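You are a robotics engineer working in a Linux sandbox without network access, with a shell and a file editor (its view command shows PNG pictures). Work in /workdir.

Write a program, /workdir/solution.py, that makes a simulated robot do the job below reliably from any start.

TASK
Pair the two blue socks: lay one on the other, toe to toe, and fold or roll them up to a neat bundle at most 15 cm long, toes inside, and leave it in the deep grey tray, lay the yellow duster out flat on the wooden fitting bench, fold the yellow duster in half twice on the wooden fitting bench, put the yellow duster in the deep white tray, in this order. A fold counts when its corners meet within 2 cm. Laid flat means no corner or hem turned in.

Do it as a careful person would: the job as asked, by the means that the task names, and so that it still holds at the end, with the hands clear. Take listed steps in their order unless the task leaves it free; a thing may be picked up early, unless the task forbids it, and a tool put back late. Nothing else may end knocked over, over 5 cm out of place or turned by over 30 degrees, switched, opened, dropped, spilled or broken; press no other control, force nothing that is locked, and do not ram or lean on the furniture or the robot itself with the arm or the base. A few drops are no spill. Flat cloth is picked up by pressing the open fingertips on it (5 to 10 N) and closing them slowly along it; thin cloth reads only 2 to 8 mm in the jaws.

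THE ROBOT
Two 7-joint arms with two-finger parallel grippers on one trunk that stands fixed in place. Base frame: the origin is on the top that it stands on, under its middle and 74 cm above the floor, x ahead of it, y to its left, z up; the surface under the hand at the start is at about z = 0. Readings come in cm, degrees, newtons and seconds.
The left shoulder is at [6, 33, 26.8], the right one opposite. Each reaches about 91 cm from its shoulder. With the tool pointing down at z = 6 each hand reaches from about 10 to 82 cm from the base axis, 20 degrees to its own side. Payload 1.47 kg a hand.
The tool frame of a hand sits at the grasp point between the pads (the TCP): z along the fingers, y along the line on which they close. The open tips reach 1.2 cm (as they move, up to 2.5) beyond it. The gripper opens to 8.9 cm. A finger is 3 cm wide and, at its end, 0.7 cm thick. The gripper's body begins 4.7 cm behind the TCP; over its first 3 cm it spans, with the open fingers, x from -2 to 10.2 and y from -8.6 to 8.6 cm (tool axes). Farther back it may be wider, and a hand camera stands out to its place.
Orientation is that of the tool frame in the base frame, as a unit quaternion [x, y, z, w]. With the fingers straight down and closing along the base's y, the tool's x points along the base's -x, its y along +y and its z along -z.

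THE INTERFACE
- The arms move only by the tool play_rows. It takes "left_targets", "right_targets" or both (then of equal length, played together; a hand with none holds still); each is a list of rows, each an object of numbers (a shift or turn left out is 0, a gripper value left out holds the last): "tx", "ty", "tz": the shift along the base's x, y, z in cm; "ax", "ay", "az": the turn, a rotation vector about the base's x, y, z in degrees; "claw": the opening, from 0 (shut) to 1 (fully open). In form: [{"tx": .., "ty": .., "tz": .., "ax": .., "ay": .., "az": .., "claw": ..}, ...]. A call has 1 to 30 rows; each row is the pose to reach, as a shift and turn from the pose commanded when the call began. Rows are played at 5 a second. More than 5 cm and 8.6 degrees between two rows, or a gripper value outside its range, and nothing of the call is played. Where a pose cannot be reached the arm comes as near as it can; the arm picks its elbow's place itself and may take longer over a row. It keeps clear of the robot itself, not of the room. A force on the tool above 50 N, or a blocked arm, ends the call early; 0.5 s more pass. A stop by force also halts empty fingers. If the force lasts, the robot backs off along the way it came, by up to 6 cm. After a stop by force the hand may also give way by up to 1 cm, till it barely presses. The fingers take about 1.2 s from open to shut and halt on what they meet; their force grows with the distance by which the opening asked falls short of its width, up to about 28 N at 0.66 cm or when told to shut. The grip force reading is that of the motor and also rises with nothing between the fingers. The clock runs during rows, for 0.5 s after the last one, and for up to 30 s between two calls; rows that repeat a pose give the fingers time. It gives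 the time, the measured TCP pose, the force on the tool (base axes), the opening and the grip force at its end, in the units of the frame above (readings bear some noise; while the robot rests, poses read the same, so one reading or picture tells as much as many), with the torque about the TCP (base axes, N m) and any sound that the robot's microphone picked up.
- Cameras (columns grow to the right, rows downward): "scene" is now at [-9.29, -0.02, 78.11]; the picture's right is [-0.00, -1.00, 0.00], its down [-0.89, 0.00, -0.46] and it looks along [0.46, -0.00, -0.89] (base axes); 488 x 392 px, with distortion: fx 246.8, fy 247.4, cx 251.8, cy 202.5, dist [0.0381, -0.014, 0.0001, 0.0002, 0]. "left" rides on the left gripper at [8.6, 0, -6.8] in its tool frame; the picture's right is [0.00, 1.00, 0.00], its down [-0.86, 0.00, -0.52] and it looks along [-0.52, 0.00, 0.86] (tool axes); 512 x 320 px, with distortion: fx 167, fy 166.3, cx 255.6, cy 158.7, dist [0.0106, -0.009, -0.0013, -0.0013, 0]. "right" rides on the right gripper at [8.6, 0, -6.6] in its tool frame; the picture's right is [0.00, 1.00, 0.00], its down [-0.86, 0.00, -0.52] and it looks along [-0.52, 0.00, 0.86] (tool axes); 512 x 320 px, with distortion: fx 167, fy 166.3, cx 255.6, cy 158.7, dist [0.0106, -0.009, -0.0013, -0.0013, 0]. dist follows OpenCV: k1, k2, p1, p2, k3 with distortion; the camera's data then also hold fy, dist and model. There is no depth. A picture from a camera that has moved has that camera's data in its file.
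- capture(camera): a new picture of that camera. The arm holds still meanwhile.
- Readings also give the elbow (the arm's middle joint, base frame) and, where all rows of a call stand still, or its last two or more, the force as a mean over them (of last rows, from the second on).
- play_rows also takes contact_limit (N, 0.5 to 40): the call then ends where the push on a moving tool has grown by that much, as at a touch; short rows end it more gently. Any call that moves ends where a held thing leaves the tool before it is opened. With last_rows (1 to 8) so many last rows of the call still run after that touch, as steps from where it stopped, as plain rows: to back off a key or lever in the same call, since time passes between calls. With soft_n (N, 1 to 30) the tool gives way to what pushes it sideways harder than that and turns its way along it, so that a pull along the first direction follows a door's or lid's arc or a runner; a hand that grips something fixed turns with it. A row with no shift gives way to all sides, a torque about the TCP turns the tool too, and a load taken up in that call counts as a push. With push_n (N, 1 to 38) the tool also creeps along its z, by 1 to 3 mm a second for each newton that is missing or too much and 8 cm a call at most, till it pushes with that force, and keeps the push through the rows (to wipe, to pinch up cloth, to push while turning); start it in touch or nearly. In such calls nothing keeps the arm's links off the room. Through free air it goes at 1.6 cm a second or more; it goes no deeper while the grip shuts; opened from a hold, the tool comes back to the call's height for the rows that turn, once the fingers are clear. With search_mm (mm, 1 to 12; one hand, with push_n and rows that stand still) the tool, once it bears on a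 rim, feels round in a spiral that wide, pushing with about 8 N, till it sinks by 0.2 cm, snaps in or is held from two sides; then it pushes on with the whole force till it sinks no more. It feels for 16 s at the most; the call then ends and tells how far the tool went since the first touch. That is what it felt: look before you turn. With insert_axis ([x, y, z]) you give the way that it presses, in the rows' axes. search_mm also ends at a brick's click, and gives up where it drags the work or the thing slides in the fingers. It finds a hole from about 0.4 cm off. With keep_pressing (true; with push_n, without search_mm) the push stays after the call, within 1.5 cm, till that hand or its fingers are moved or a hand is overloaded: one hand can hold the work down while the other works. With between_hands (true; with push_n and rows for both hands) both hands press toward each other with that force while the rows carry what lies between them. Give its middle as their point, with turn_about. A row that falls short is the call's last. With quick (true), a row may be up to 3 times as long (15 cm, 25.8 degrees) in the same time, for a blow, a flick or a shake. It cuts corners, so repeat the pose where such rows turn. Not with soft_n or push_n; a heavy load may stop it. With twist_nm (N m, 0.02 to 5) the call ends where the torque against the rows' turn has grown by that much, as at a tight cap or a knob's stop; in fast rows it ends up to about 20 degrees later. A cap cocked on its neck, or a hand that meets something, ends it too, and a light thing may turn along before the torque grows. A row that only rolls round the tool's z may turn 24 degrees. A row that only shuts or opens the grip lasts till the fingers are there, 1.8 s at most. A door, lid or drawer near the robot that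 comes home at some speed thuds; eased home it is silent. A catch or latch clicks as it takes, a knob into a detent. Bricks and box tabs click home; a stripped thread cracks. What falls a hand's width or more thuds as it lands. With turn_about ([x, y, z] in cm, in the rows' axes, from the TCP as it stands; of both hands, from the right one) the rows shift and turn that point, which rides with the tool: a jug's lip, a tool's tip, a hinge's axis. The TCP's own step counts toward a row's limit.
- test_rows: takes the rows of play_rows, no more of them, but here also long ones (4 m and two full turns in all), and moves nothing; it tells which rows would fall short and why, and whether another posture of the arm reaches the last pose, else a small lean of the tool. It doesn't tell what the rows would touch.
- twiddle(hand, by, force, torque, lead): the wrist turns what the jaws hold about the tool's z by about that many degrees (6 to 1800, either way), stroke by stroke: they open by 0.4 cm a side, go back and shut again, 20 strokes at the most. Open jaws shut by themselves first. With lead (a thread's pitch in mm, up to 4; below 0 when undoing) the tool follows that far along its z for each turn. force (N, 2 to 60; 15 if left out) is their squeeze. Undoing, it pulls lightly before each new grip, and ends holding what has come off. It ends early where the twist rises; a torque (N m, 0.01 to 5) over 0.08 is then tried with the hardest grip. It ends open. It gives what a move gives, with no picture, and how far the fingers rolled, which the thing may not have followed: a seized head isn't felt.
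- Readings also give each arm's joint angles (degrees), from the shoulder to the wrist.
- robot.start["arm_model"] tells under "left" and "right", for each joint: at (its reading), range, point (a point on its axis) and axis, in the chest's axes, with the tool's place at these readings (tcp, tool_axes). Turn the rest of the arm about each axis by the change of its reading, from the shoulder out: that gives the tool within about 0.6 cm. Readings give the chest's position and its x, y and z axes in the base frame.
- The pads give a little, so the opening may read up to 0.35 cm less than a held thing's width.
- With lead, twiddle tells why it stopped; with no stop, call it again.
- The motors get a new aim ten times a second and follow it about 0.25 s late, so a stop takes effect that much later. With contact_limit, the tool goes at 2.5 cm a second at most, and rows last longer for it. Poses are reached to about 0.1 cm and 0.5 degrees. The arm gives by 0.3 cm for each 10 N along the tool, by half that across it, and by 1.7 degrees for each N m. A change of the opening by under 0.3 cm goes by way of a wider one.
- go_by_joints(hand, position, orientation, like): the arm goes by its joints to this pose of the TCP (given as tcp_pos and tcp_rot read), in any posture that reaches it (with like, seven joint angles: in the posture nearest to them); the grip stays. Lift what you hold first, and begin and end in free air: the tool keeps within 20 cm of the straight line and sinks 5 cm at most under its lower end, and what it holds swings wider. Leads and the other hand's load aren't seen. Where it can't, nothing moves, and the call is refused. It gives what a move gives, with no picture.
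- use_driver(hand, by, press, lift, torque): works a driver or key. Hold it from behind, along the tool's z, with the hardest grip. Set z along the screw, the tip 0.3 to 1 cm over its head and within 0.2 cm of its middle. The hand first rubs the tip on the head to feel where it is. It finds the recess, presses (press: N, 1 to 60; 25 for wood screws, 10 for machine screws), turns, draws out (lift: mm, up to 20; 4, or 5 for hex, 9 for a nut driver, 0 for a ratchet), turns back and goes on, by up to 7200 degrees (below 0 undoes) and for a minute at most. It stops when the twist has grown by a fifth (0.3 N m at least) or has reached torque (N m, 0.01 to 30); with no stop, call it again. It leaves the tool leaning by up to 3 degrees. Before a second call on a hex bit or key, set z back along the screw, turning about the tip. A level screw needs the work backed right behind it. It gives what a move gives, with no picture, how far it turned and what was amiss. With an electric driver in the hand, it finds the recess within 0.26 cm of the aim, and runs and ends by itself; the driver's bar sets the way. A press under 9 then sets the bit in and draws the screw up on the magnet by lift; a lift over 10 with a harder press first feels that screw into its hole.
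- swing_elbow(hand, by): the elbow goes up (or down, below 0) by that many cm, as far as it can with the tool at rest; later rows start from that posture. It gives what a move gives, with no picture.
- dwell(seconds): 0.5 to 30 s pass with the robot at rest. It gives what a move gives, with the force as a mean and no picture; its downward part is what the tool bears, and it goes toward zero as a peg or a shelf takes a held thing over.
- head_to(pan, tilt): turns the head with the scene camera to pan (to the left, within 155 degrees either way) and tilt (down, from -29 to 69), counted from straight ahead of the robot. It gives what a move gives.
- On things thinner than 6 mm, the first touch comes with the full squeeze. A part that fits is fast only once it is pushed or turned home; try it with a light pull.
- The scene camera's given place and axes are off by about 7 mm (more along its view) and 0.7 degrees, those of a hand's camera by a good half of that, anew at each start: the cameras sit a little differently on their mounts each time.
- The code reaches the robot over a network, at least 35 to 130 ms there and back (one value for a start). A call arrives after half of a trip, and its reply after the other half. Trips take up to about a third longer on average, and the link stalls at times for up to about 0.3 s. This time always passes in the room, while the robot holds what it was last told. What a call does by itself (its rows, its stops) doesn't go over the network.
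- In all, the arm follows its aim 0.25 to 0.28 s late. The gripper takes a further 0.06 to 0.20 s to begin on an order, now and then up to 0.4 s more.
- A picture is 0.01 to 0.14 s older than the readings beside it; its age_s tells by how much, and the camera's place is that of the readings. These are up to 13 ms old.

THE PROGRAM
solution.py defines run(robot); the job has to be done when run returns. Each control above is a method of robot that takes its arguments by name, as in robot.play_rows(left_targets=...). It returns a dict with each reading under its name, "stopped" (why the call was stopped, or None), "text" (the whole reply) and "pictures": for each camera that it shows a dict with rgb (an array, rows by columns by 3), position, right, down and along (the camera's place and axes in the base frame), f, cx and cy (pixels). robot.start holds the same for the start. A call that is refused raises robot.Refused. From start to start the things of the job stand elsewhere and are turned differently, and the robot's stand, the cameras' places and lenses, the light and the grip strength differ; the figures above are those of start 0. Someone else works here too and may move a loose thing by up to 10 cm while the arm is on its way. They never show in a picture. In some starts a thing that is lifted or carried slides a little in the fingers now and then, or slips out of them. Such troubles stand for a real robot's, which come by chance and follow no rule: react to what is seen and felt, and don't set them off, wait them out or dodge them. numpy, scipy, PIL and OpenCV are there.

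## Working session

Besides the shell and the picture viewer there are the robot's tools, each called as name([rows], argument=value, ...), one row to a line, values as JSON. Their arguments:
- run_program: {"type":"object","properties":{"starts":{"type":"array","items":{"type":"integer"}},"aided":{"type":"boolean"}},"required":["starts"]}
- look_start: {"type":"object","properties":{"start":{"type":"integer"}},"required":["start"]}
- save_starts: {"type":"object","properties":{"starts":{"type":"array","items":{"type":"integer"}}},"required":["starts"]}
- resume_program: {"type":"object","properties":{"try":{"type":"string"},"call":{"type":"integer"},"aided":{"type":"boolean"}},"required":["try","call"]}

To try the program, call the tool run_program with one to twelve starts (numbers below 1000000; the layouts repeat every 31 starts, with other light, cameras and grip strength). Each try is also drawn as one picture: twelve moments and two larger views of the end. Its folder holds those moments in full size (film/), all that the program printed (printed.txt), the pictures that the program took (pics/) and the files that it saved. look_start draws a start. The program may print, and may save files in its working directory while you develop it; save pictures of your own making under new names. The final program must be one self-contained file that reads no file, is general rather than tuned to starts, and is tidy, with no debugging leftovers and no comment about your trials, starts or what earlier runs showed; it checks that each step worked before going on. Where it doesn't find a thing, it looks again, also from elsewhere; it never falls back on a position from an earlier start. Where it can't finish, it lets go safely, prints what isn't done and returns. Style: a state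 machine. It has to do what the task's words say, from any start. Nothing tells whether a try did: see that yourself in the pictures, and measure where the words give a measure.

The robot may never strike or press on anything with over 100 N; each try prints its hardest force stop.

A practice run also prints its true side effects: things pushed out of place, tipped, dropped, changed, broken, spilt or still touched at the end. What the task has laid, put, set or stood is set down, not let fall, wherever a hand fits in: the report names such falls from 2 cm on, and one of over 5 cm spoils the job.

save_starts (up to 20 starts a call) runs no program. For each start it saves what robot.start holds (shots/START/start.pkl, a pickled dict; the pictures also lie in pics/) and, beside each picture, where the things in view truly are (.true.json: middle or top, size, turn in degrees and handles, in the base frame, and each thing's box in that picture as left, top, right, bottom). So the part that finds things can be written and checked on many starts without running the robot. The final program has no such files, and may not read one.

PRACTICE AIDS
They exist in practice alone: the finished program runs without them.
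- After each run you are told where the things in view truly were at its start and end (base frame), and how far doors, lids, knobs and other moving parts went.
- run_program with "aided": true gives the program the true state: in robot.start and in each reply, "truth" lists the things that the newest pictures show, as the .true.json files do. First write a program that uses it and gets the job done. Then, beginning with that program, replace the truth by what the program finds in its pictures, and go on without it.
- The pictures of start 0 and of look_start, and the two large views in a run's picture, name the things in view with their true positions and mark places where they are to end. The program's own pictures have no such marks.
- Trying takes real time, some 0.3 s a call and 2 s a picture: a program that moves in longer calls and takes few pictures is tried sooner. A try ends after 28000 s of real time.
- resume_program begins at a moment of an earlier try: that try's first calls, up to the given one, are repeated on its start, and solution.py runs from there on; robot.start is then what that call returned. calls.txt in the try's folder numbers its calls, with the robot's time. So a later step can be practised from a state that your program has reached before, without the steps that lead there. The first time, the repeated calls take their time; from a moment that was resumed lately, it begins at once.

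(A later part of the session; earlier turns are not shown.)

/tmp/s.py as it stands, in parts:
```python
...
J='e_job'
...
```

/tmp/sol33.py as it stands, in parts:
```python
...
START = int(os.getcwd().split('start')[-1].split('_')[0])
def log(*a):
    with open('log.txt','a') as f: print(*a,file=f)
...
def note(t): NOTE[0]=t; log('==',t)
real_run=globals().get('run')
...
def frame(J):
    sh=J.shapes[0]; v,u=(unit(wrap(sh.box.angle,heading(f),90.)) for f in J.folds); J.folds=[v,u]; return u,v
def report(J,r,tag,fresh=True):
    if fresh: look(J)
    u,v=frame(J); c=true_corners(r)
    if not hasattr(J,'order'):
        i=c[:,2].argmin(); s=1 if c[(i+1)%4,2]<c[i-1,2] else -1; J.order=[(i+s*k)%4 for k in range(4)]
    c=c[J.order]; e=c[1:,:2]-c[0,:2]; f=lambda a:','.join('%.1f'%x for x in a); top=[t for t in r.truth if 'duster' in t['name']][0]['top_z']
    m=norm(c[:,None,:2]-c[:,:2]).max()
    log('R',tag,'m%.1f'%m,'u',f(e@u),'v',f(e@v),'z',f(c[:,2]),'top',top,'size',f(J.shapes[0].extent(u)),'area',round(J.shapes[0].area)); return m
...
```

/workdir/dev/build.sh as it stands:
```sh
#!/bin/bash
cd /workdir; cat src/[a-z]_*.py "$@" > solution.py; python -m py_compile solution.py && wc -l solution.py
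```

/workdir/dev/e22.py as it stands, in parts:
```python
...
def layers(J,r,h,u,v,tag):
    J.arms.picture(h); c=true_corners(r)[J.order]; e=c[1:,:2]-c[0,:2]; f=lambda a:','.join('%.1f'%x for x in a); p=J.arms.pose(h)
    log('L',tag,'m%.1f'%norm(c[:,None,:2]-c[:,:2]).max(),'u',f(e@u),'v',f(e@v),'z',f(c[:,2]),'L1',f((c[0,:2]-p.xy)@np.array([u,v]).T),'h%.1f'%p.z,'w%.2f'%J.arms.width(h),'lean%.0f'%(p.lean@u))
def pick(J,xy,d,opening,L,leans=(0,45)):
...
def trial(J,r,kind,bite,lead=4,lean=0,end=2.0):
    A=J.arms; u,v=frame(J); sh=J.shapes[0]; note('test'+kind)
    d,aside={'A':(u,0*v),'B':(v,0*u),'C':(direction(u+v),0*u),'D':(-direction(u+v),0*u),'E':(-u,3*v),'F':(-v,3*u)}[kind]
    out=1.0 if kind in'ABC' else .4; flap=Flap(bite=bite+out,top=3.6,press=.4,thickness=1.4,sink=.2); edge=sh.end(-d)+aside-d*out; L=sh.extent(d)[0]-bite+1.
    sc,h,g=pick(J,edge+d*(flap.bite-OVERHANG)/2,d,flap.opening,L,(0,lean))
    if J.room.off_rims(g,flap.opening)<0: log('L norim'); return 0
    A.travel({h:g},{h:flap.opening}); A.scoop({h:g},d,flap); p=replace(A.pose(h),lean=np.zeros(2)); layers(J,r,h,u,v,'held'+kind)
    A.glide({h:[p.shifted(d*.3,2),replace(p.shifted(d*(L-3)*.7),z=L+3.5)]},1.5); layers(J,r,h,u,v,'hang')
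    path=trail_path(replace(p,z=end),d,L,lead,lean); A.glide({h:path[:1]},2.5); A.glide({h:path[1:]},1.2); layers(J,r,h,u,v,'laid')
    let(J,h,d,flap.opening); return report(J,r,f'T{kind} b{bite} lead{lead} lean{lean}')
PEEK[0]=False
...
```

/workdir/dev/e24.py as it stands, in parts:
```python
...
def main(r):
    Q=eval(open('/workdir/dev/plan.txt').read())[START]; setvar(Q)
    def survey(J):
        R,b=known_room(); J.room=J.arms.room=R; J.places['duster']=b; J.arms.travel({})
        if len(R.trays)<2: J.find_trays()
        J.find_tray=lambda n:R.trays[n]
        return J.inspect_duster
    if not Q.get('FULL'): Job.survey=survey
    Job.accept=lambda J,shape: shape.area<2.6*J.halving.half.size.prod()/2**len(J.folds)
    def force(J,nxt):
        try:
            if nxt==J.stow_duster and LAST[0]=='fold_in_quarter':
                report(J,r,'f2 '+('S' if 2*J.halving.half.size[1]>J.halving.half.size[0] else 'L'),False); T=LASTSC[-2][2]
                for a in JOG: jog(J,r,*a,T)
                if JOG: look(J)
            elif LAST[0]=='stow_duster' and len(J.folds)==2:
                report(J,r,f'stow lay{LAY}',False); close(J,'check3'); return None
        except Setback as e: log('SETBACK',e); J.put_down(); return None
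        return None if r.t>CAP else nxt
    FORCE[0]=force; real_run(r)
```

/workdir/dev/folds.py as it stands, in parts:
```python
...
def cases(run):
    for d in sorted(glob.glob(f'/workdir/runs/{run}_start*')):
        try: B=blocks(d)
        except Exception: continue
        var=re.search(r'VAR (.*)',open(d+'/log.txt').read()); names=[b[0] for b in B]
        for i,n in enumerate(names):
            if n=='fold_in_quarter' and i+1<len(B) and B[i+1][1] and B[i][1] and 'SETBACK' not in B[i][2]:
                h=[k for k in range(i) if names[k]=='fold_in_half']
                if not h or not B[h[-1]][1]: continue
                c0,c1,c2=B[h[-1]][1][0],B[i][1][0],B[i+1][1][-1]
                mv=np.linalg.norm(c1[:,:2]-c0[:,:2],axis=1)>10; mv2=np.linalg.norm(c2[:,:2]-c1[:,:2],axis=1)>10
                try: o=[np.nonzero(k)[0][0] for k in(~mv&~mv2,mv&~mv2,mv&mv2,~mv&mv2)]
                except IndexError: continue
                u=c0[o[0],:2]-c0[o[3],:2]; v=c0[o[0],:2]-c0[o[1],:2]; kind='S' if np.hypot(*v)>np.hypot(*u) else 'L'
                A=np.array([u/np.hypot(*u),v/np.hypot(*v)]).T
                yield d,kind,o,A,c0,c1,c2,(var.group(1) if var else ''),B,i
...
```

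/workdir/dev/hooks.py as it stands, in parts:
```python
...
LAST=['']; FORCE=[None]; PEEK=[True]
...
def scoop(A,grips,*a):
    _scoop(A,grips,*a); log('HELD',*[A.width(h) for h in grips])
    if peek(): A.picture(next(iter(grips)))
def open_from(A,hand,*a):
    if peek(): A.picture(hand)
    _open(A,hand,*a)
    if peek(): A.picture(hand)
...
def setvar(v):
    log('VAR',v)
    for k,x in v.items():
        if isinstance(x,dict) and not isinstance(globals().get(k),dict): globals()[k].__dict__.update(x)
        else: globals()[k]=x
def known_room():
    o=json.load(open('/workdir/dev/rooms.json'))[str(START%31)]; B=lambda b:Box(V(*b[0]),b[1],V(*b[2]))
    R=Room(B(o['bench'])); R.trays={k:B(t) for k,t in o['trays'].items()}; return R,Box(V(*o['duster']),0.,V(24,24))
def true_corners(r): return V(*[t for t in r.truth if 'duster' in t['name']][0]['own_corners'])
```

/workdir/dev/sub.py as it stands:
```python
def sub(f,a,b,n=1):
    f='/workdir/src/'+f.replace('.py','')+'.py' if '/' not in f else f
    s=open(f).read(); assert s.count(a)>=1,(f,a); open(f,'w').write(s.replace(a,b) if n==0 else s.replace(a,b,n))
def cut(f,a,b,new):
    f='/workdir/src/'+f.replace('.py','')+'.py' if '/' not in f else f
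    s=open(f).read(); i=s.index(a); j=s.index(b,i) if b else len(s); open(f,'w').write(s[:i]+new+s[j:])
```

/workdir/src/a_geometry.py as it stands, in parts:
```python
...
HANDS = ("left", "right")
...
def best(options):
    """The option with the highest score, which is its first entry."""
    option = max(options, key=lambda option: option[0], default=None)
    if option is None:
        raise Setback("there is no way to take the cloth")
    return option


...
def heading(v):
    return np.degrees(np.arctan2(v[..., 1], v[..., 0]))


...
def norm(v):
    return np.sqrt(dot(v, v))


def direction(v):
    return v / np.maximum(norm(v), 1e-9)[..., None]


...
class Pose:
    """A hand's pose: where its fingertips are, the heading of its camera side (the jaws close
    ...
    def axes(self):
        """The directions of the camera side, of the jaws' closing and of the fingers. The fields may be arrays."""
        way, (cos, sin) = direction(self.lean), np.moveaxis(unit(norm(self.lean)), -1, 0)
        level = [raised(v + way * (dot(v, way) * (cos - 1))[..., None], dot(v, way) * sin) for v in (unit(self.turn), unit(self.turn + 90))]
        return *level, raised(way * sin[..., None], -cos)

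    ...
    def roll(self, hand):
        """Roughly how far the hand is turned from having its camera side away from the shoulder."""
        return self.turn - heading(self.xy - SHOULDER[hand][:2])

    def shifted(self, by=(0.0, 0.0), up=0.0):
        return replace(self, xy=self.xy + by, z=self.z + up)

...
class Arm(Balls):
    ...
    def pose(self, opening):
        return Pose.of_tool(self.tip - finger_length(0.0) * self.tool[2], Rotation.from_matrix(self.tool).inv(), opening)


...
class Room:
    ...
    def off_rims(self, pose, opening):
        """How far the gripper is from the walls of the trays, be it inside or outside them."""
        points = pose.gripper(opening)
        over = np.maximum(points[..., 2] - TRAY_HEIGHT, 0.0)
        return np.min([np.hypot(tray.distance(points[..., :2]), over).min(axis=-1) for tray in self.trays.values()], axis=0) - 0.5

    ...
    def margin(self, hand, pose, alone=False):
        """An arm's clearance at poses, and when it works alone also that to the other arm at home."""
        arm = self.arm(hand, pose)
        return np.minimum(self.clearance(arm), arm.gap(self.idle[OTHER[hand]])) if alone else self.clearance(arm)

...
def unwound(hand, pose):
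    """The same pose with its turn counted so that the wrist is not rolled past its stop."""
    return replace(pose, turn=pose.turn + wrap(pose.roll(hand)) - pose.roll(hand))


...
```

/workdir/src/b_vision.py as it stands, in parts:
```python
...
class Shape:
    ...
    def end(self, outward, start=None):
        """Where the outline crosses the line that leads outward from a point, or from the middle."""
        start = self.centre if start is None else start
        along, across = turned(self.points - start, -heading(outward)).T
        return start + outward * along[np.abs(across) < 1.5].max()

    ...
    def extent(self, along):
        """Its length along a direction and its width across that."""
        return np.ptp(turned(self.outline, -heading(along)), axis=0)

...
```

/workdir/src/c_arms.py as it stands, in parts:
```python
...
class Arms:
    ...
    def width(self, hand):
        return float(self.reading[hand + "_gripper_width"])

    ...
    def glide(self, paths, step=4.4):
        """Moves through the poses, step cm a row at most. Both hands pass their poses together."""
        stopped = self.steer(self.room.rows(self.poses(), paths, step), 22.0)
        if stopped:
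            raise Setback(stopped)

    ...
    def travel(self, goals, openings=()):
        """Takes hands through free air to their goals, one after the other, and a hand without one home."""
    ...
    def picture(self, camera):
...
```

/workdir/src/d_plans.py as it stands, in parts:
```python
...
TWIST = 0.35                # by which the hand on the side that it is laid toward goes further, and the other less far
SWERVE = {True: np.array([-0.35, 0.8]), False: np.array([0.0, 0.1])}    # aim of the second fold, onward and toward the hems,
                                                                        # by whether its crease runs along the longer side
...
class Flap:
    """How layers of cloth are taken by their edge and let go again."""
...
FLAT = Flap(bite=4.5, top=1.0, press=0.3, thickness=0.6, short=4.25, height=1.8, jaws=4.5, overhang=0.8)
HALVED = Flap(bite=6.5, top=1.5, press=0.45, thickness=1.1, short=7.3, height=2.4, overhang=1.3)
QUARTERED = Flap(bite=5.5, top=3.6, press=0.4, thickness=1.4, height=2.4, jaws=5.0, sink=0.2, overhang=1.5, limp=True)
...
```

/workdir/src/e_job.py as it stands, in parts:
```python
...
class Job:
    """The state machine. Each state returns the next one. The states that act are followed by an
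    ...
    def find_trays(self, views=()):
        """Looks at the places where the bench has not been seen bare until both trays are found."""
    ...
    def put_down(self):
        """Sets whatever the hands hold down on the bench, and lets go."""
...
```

```bash
cd /workdir && cp -r src src_v11 && python - <<'E'
exec(open('/workdir/dev/sub.py').read())
sub('d_plans','short=7.3,','short=6.0,')
sub('d_plans','{True: np.array([-0.35, 0.8]), False: np.array([0.0, 0.1])}   ','{True: np.array([0.3, -0.6]), False: np.array([0.0, -0.1])}   ')
E
cat > dev/e25.py <<'E'
CAP=320; PEEK[0]=False
def trail_path(place,inward,L,lead,lean):
    far=L-1.0; end=place.z
    pts=[(far+1.,L+2.5),(far+1.,L+.7),(far+1.-lead,L-1.6),(0.,end)]
    if lead>4: pts=[(far+lead-3.,L+2.5),(far+lead-3.,L+.7),(far-3.,L-1.6),(0.,end)]
    return [replace(place,xy=place.xy+inward*a,z=z,lean=inward*lean) for a,z in pts]
def layers(J,r,h,u,v,tag):
    J.arms.picture(h); c=true_corners(r)[J.order]; e=c[1:,:2]-c[0,:2]; f=lambda a:','.join('%.1f'%x for x in a); p=J.arms.pose(h)
    log('L',tag,'m%.1f'%norm(c[:,None,:2]-c[:,:2]).max(),'u',f(e@u),'v',f(e@v),'z',f(c[:,2]),'L1',f((c[0,:2]-p.xy)@np.array([u,v]).T),'h%.1f'%p.z,'w%.2f'%J.arms.width(h),'lean%.0f'%(p.lean@u))
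def pick(J,xy,d,opening,L,leans=(0,45)):
    opts=[]
    for h,s in product(HANDS,(90,-90)):
        g=unwound(h,Pose(xy,0.,heading(d)+s)); R=J.room
        ms=[R.margin(h,q,alone=True) for q in (g,*[replace(g,xy=xy+d*a,z=z,lean=d*l) for l in leans for a,z in((L+2,L+2),(0,2))])]
        opts.append((np.minimum(ms,1).sum()+3*min(ms[0],1)+5*min(R.off_rims(g,opening),0.2)-abs(g.roll(h))/300,h,g))
    return best(opts)
def let(J,h,inward,jaws):
    A=J.arms; A.open_from(h,inward,jaws); p=A.pose(h); back=-p.axes()[2]*4.
    A.glide({h:[p.shifted(back[:2],back[2]),replace(p.shifted(back[:2],9.),lean=np.zeros(2))]},2.)
def trial(J,r,kind,bite,lead=4,lean=0,end=2.0):
    A=J.arms; u,v=frame(J); sh=J.shapes[0]; note('test'+kind)
    d,aside={'A':(u,0*v),'B':(v,0*u),'C':(direction(u+v),0*u),'D':(-direction(u+v),0*u),'E':(-u,3*v),'F':(-v,3*u)}[kind]
    d=-d if kind in 'CD' else d
    flap=Flap(bite=bite,top=3.6,press=.4,thickness=1.4,sink=.2,overhang=min(1.5 if kind!='C' else .9,8.8-bite)); edge=sh.end(-d)+aside; L=sh.extent(d)[0]-bite+1.
    sc,h,g=pick(J,edge+d*(flap.bite-flap.overhang)/2,d,flap.opening,L,(0,lean))
    if J.room.off_rims(g,flap.opening)<0: log('L norim'); return 0
    A.travel({h:g},{h:flap.opening}); A.scoop({h:g},d,flap); p=replace(A.pose(h),lean=np.zeros(2)); layers(J,r,h,u,v,'held'+kind)
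    A.glide({h:[p.shifted(d*.3,2),replace(p.shifted(d*(L-3)*.7),z=L+3.5)]},1.5); layers(J,r,h,u,v,'hang')
    path=trail_path(replace(p,z=end),d,L,lead,lean); A.glide({h:path[:1]},2.5); A.glide({h:path[1:]},1.2); layers(J,r,h,u,v,'laid')
    let(J,h,d,min(flap.opening,6.)); return report(J,r,f'T{kind} b{bite} lead{lead} lean{lean}')
def set_order(J,c):
    u=J.folds[1]; s=(c[:,:2]-c[:,:2].mean(0))@u>0; to,fr=[sorted([i for i in range(4) if s[i]==k],key=lambda i:c[i,2]) for k in(True,False)]
    J.order=[to[0],to[1],fr[1],fr[0]]
def main(r):
    Q=eval(open('/workdir/dev/plan.txt').read())[START]; setvar(Q); C1=[None]
    def survey(J):
        R,b=known_room(); J.room=J.arms.room=R; J.places['duster']=b; J.arms.travel({})
        if len(R.trays)<2: J.find_trays()
        J.find_tray=lambda n:R.trays[n]
        return J.inspect_duster
    if not Q.get('FULL'): Job.survey=survey
    Job.accept=lambda J,shape: shape.area<2.6*J.halving.half.size.prod()/2**len(J.folds)
    def force(J,nxt):
        if nxt==J.fold_in_quarter: C1[0]=true_corners(r)
        if nxt==J.stow_duster and LAST[0]=='fold_in_quarter':
            try:
                set_order(J,C1[0]); m=report(J,r,'f2 '+('S' if 2*J.halving.half.size[1]>J.halving.half.size[0] else 'L'),False)
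                for a in Q['T']:
                    if r.t>CAP-15 or m>7: break
                    m=trial(J,r,*a)
            except Setback as e: log('SETBACK',e); J.put_down()
            return None
        return None if r.t>CAP-40 else nxt
    FORCE[0]=force; real_run(r)
E
sed -n '/def end(/,/^$/p;/def tip(/,/^$/p;/def extent(/,/^$/p' src/b_vision.py; grep -n "def cases" -A25 dev/folds.py | head -50
```

```text
    def end(self, outward, start=None):
        """Where the outline crosses the line that leads outward from a point, or from the middle."""
        start = self.centre if start is None else start
        along, across = turned(self.points - start, -heading(outward)).T
        return start + outward * along[np.abs(across) < 1.5].max()

    def tip(self, one, other):
        """Where its outermost edges meet at the corner that lies in two directions at right angles."""
        axes = np.array([one, other])
        inside = ((self.outline @ axes.T).max(axis=0) - 3.0) @ axes
        return self.end(one, inside) + self.end(other, inside) - inside

    def extent(self, along):
        """Its length along a direction and its width across that."""
        return np.ptp(turned(self.outline, -heading(along)), axis=0)

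9:def cases(run):
10-    for d in sorted(glob.glob(f'/workdir/runs/{run}_start*')):
11-        try: B=blocks(d)
12-        except Exception: continue
13-        var=re.search(r'VAR (.*)',open(d+'/log.txt').read()); names=[b[0] for b in B]
14-        for i,n in enumerate(names):
15-            if n=='fold_in_quarter' and i+1<len(B) and B[i+1][1] and B[i][1] and 'SETBACK' not in B[i][2]:
16-                h=[k for k in range(i) if names[k]=='fold_in_half']
17-                if not h or not B[h[-1]][1]: continue
18-                c0,c1,c2=B[h[-1]][1][0],B[i][1][0],B[i+1][1][-1]
19-                mv=np.linalg.norm(c1[:,:2]-c0[:,:2],axis=1)>10; mv2=np.linalg.norm(c2[:,:2]-c1[:,:2],axis=1)>10
20-                try: o=[np.nonzero(k)[0][0] for k in(~mv&~mv2,mv&~mv2,mv&mv2,~mv&mv2)]
21-                except IndexError: continue
22-                u=c0[o[0],:2]-c0[o[3],:2]; v=c0[o[0],:2]-c0[o[1],:2]; kind='S' if np.hypot(*v)>np.hypot(*u) else 'L'
23-                A=np.array([u/np.hypot(*u),v/np.hypot(*v)]).T
24-                yield d,kind,o,A,c0,c1,c2,(var.group(1) if var else ''),B,i
25-if __name__=='__main__':
26-  for run in sys.argv[1:]:
27-    for d,kind,o,A,c0,c1,c2,var,B,i in cases(run):
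28-        P=lambda c:(c[o,:2]-c[o[0],:2])@A; p1,p2=P(c1),P(c2); m=np.linalg.norm(p2[:,None]-p2,axis=-1).max(); f=lambda a:' '.join('%4.1f'%x for x in a)
29-        rel=re.search(r"'REL': (\d)",var)
30-        print(d[14:17],d.split('start')[1],kind,'R'+(rel.group(1) if rel else '0'),'L1mv',f((c1[o[0],:2]-c0[o[0],:2])@A),'|',f((c2[o[0],:2]-c1[o[0],:2])@A),'F1',f(p1[1]),f((p1[2]-p1[3])*[-1,1]),'| F2 u',f(p2[1:,0]),'v',f(p2[1:,1]),'z4 %.1f m %.1f'%(c2[o[3],2],m))
```

```bash
cd /workdir && grep -lE "^L held[CD]|^R T[CD]" runs/*/log.txt; for f in $(grep -lE "^L held[CD]|^R T[CD]" runs/*/log.txt); do echo "-- $f"; grep -B1 -A3 -E "^L held[CD]" <(grep -E "^(L|R) " $f) | cut -c1-140; done | head -120
```

```text
runs/036_start465/log.txt
runs/036_start474/log.txt
runs/036_start484/log.txt
-- runs/036_start465/log.txt
R TB b5.5 lead4 lean0 m2.1 u 2.0,1.8,0.1 v -0.5,0.3,0.3 z 0.3,0.8,1.3,2.0 top 3.9 size 15.5,15.3 area 223
L heldD m1.9 u 1.5,1.1,0.9 v -1.2,-0.5,0.7 z 0.8,1.6,1.8,5.1 L1 -0.3,0.9 h0.8 w1.17 lean-16
L hang m1.7 u 1.3,0.7,-0.3 v -1.2,-0.7,-0.5 z 17.8,18.8,19.5,22.2 L1 -0.3,0.9 h18.0 w1.06 lean0
L laid m1.8 u 1.2,0.7,-0.3 v -1.3,-0.9,-0.6 z 1.9,2.9,3.6,6.3 L1 -0.4,0.9 h2.0 w1.06 lean0
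R TD b6.5 lead4 lean0 m2.1 u 1.6,1.4,-0.4 v -1.1,-1.0,-0.5 z 0.3,0.7,1.3,2.2 top 2.9 size 15.5,15.6 area 227
L heldC m2.0 u 1.6,1.3,-0.3 v -1.1,-1.0,-0.5 z 0.3,0.7,1.3,2.2 L1 8.7,10.2 h0.7 w1.20 lean16
L hang m4.1 u 2.9,3.4,3.5 v -1.2,-0.7,2.1 z 2.3,3.1,3.6,5.3 L1 -1.8,-0.7 h17.7 w1.11 lean0
L laid m2.9 u 2.1,2.1,0.3 v -2.0,-1.9,-1.5 z 0.3,0.5,1.2,2.2 L1 8.4,10.7 h2.0 w1.11 lean0
R TC b6.5 lead4 lean0 m3.0 u 2.0,2.0,0.3 v -2.3,-2.2,-1.6 z 0.3,0.5,1.2,2.2 top 4.7 size 15.6,15.8 area 226
-- runs/036_start474/log.txt
R TA b6.5 lead4 lean0 m5.7 u 4.5,3.1,2.6 v -3.4,-3.5,-4.4 z 0.3,0.3,1.6,2.6 top 3.3 size 15.9,18.2 area 237
L heldC m5.7 u 4.5,3.0,2.4 v -3.5,-3.6,-4.5 z 0.3,0.3,1.6,2.6 L1 6.3,12.7 h0.7 w1.18 lean16
L hang m5.0 u 4.5,4.7,4.5 v -2.0,-1.1,0.6 z 1.8,2.4,4.1,5.8 L1 -3.2,1.6 h17.6 w1.16 lean0
L laid m4.7 u 3.9,3.1,1.2 v -2.6,-2.4,-2.6 z 0.3,0.3,1.6,2.6 L1 6.9,11.7 h2.0 w1.16 lean0
R TC b6.5 lead4 lean0 m4.8 u 4.0,3.1,1.2 v -2.7,-2.5,-2.6 z 0.3,0.3,1.5,2.6 top 3.5 size 16.3,17.3 area 241
-- runs/036_start484/log.txt
R FB j8.8 a0 o1.0 m6.1 u 5.4,2.9,0.8 v -2.9,-1.6,-0.7 z 0.3,0.3,1.1,2.6 top 3.9 size 17.6,15.9 area 247
L heldD m4.8 u 4.3,2.5,1.8 v -2.1,-2.0,-0.3 z 0.7,0.3,1.9,5.9 L1 -1.3,1.8 h0.8 w1.24 lean-16
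L hang m5.2 u 4.6,2.2,0.5 v -2.5,-2.3,-1.7 z 17.1,16.8,18.5,22.4 L1 -1.2,1.8 h17.5 w1.11 lean0
L laid m5.2 u 4.6,2.2,0.5 v -2.5,-2.4,-1.8 z 1.6,1.4,3.1,7.0 L1 -1.2,2.0 h2.0 w1.11 lean0
R TD b6.5 lead4 lean0 m6.0 u 5.0,2.6,0.8 v -3.4,-2.7,-1.3 z 0.3,0.3,1.1,3.2 top 3.4 size 18.0,16.5 area 253
```

```bash
cd /workdir && python - <<'E'
exec(open('/workdir/dev/sub.py').read())
f='/workdir/dev/e25.py'
sub(f,"'C':(direction(u+v),0*u),'D':(-direction(u+v),0*u)","'K':(direction(u+v),0*u),'O':(-direction(u+v),0*u)")
sub(f,"    d=-d if kind in 'CD' else d\n","")
sub(f,"1.5 if kind!='C' else .9","1.5 if kind!='O' else .9")
O=('O',6.5); O5=('O',5.0); O8=('O',8.0); K=('K',6.5); K7=('K',6.5,7); A=('A',5.5); A7=('A',7.3); B=('B',5.5)
T=[[O,K,O,A],[K,O,A,O5],[O5,O8,K7,B],[O8,A7,O,K7],[A,O,K,O8],[K7,O5,O,A7],[O,O,A7,K],[O5,K,O8,B],[A7,O8,O,K7],[O,A,K7,O5],[O8,K7,O5,B],[K,O,O,A]]
S=[558,562,565,566,567,569,573,577,578,584,559,572]
open('dev/plan.txt','w').write(repr({s:{'T':t} for s,t in zip(S,T)}))
E
dev/build.sh dev/tail.py dev/hooks.py dev/lab.py dev/e25.py && N=14 python dev/t_exp.py "
J,r=mock(0); c=true_corners(r); J.fold_in_quarter(); J.shapes=J.find('duster'); set_order(J,c); print(J.order)
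for a in [('O',8.0),('K',6.5,7),('A',7.3)]: trial(J,r,*a)
"
```

```text
2275 solution.py
L heldO m28.0 u 0.0,-28.0,-28.0 v 0.0,-0.0,-0.0 z 0.3,0.9,0.9,0.3 L1 4.5,4.5 h-0.7 w0.80 lean0
L hang m28.0 u 0.0,-28.0,-28.0 v 0.0,-0.0,-0.0 z 0.3,0.9,0.9,0.3 L1 10.2,10.2 h18.0 w0.80 lean0
L laid m28.0 u 0.0,-28.0,-28.0 v 0.0,-0.0,-0.0 z 0.3,0.9,0.9,0.3 L1 4.5,4.5 h2.0 w0.80 lean0
R TO b8.0 lead4 lean0 m28.0 u 0.0,-28.0,-28.0 v 0.0,-0.0,-0.0 z 0.3,0.9,0.9,0.3 top 1 size 15.4,15.4 area 238
HELD 0.8
L heldK m28.0 u 0.0,-28.0,-28.0 v 0.0,-0.0,-0.0 z 0.3,0.9,0.9,0.3 L1 10.6,10.6 h-0.7 w0.80 lean0
L hang m28.0 u 0.0,-28.0,-28.0 v 0.0,-0.0,-0.0 z 0.3,0.9,0.9,0.3 L1 4.1,4.1 h19.5 w0.80 lean0
L laid m28.0 u 0.0,-28.0,-28.0 v 0.0,-0.0,-0.0 z 0.3,0.9,0.9,0.3 L1 10.6,10.6 h2.0 w0.80 lean0
R TK b6.5 lead7 lean0 m28.0 u 0.0,-28.0,-28.0 v 0.0,-0.0,-0.0 z 0.3,0.9,0.9,0.3 top 1 size 15.4,15.4 area 238
HELD 0.8
L heldA m28.0 u 0.0,-28.0,-28.0 v 0.0,-0.0,-0.0 z 0.3,0.9,0.9,0.3 L1 8.1,7.0 h-0.7 w0.80 lean0
L hang m28.0 u 0.0,-28.0,-28.0 v 0.0,-0.0,-0.0 z 0.3,0.9,0.9,0.3 L1 3.8,7.0 h12.6 w0.80 lean0
L laid m28.0 u 0.0,-28.0,-28.0 v 0.0,-0.0,-0.0 z 0.3,0.9,0.9,0.3 L1 8.1,7.0 h2.0 w0.80 lean0
R TA b7.3 lead4 lean0 m28.0 u 0.0,-28.0,-28.0 v 0.0,-0.0,-0.0 z 0.3,0.9,0.9,0.3 top 1 size 15.4,15.4 area 238
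[3, 2, 1, 0]
```

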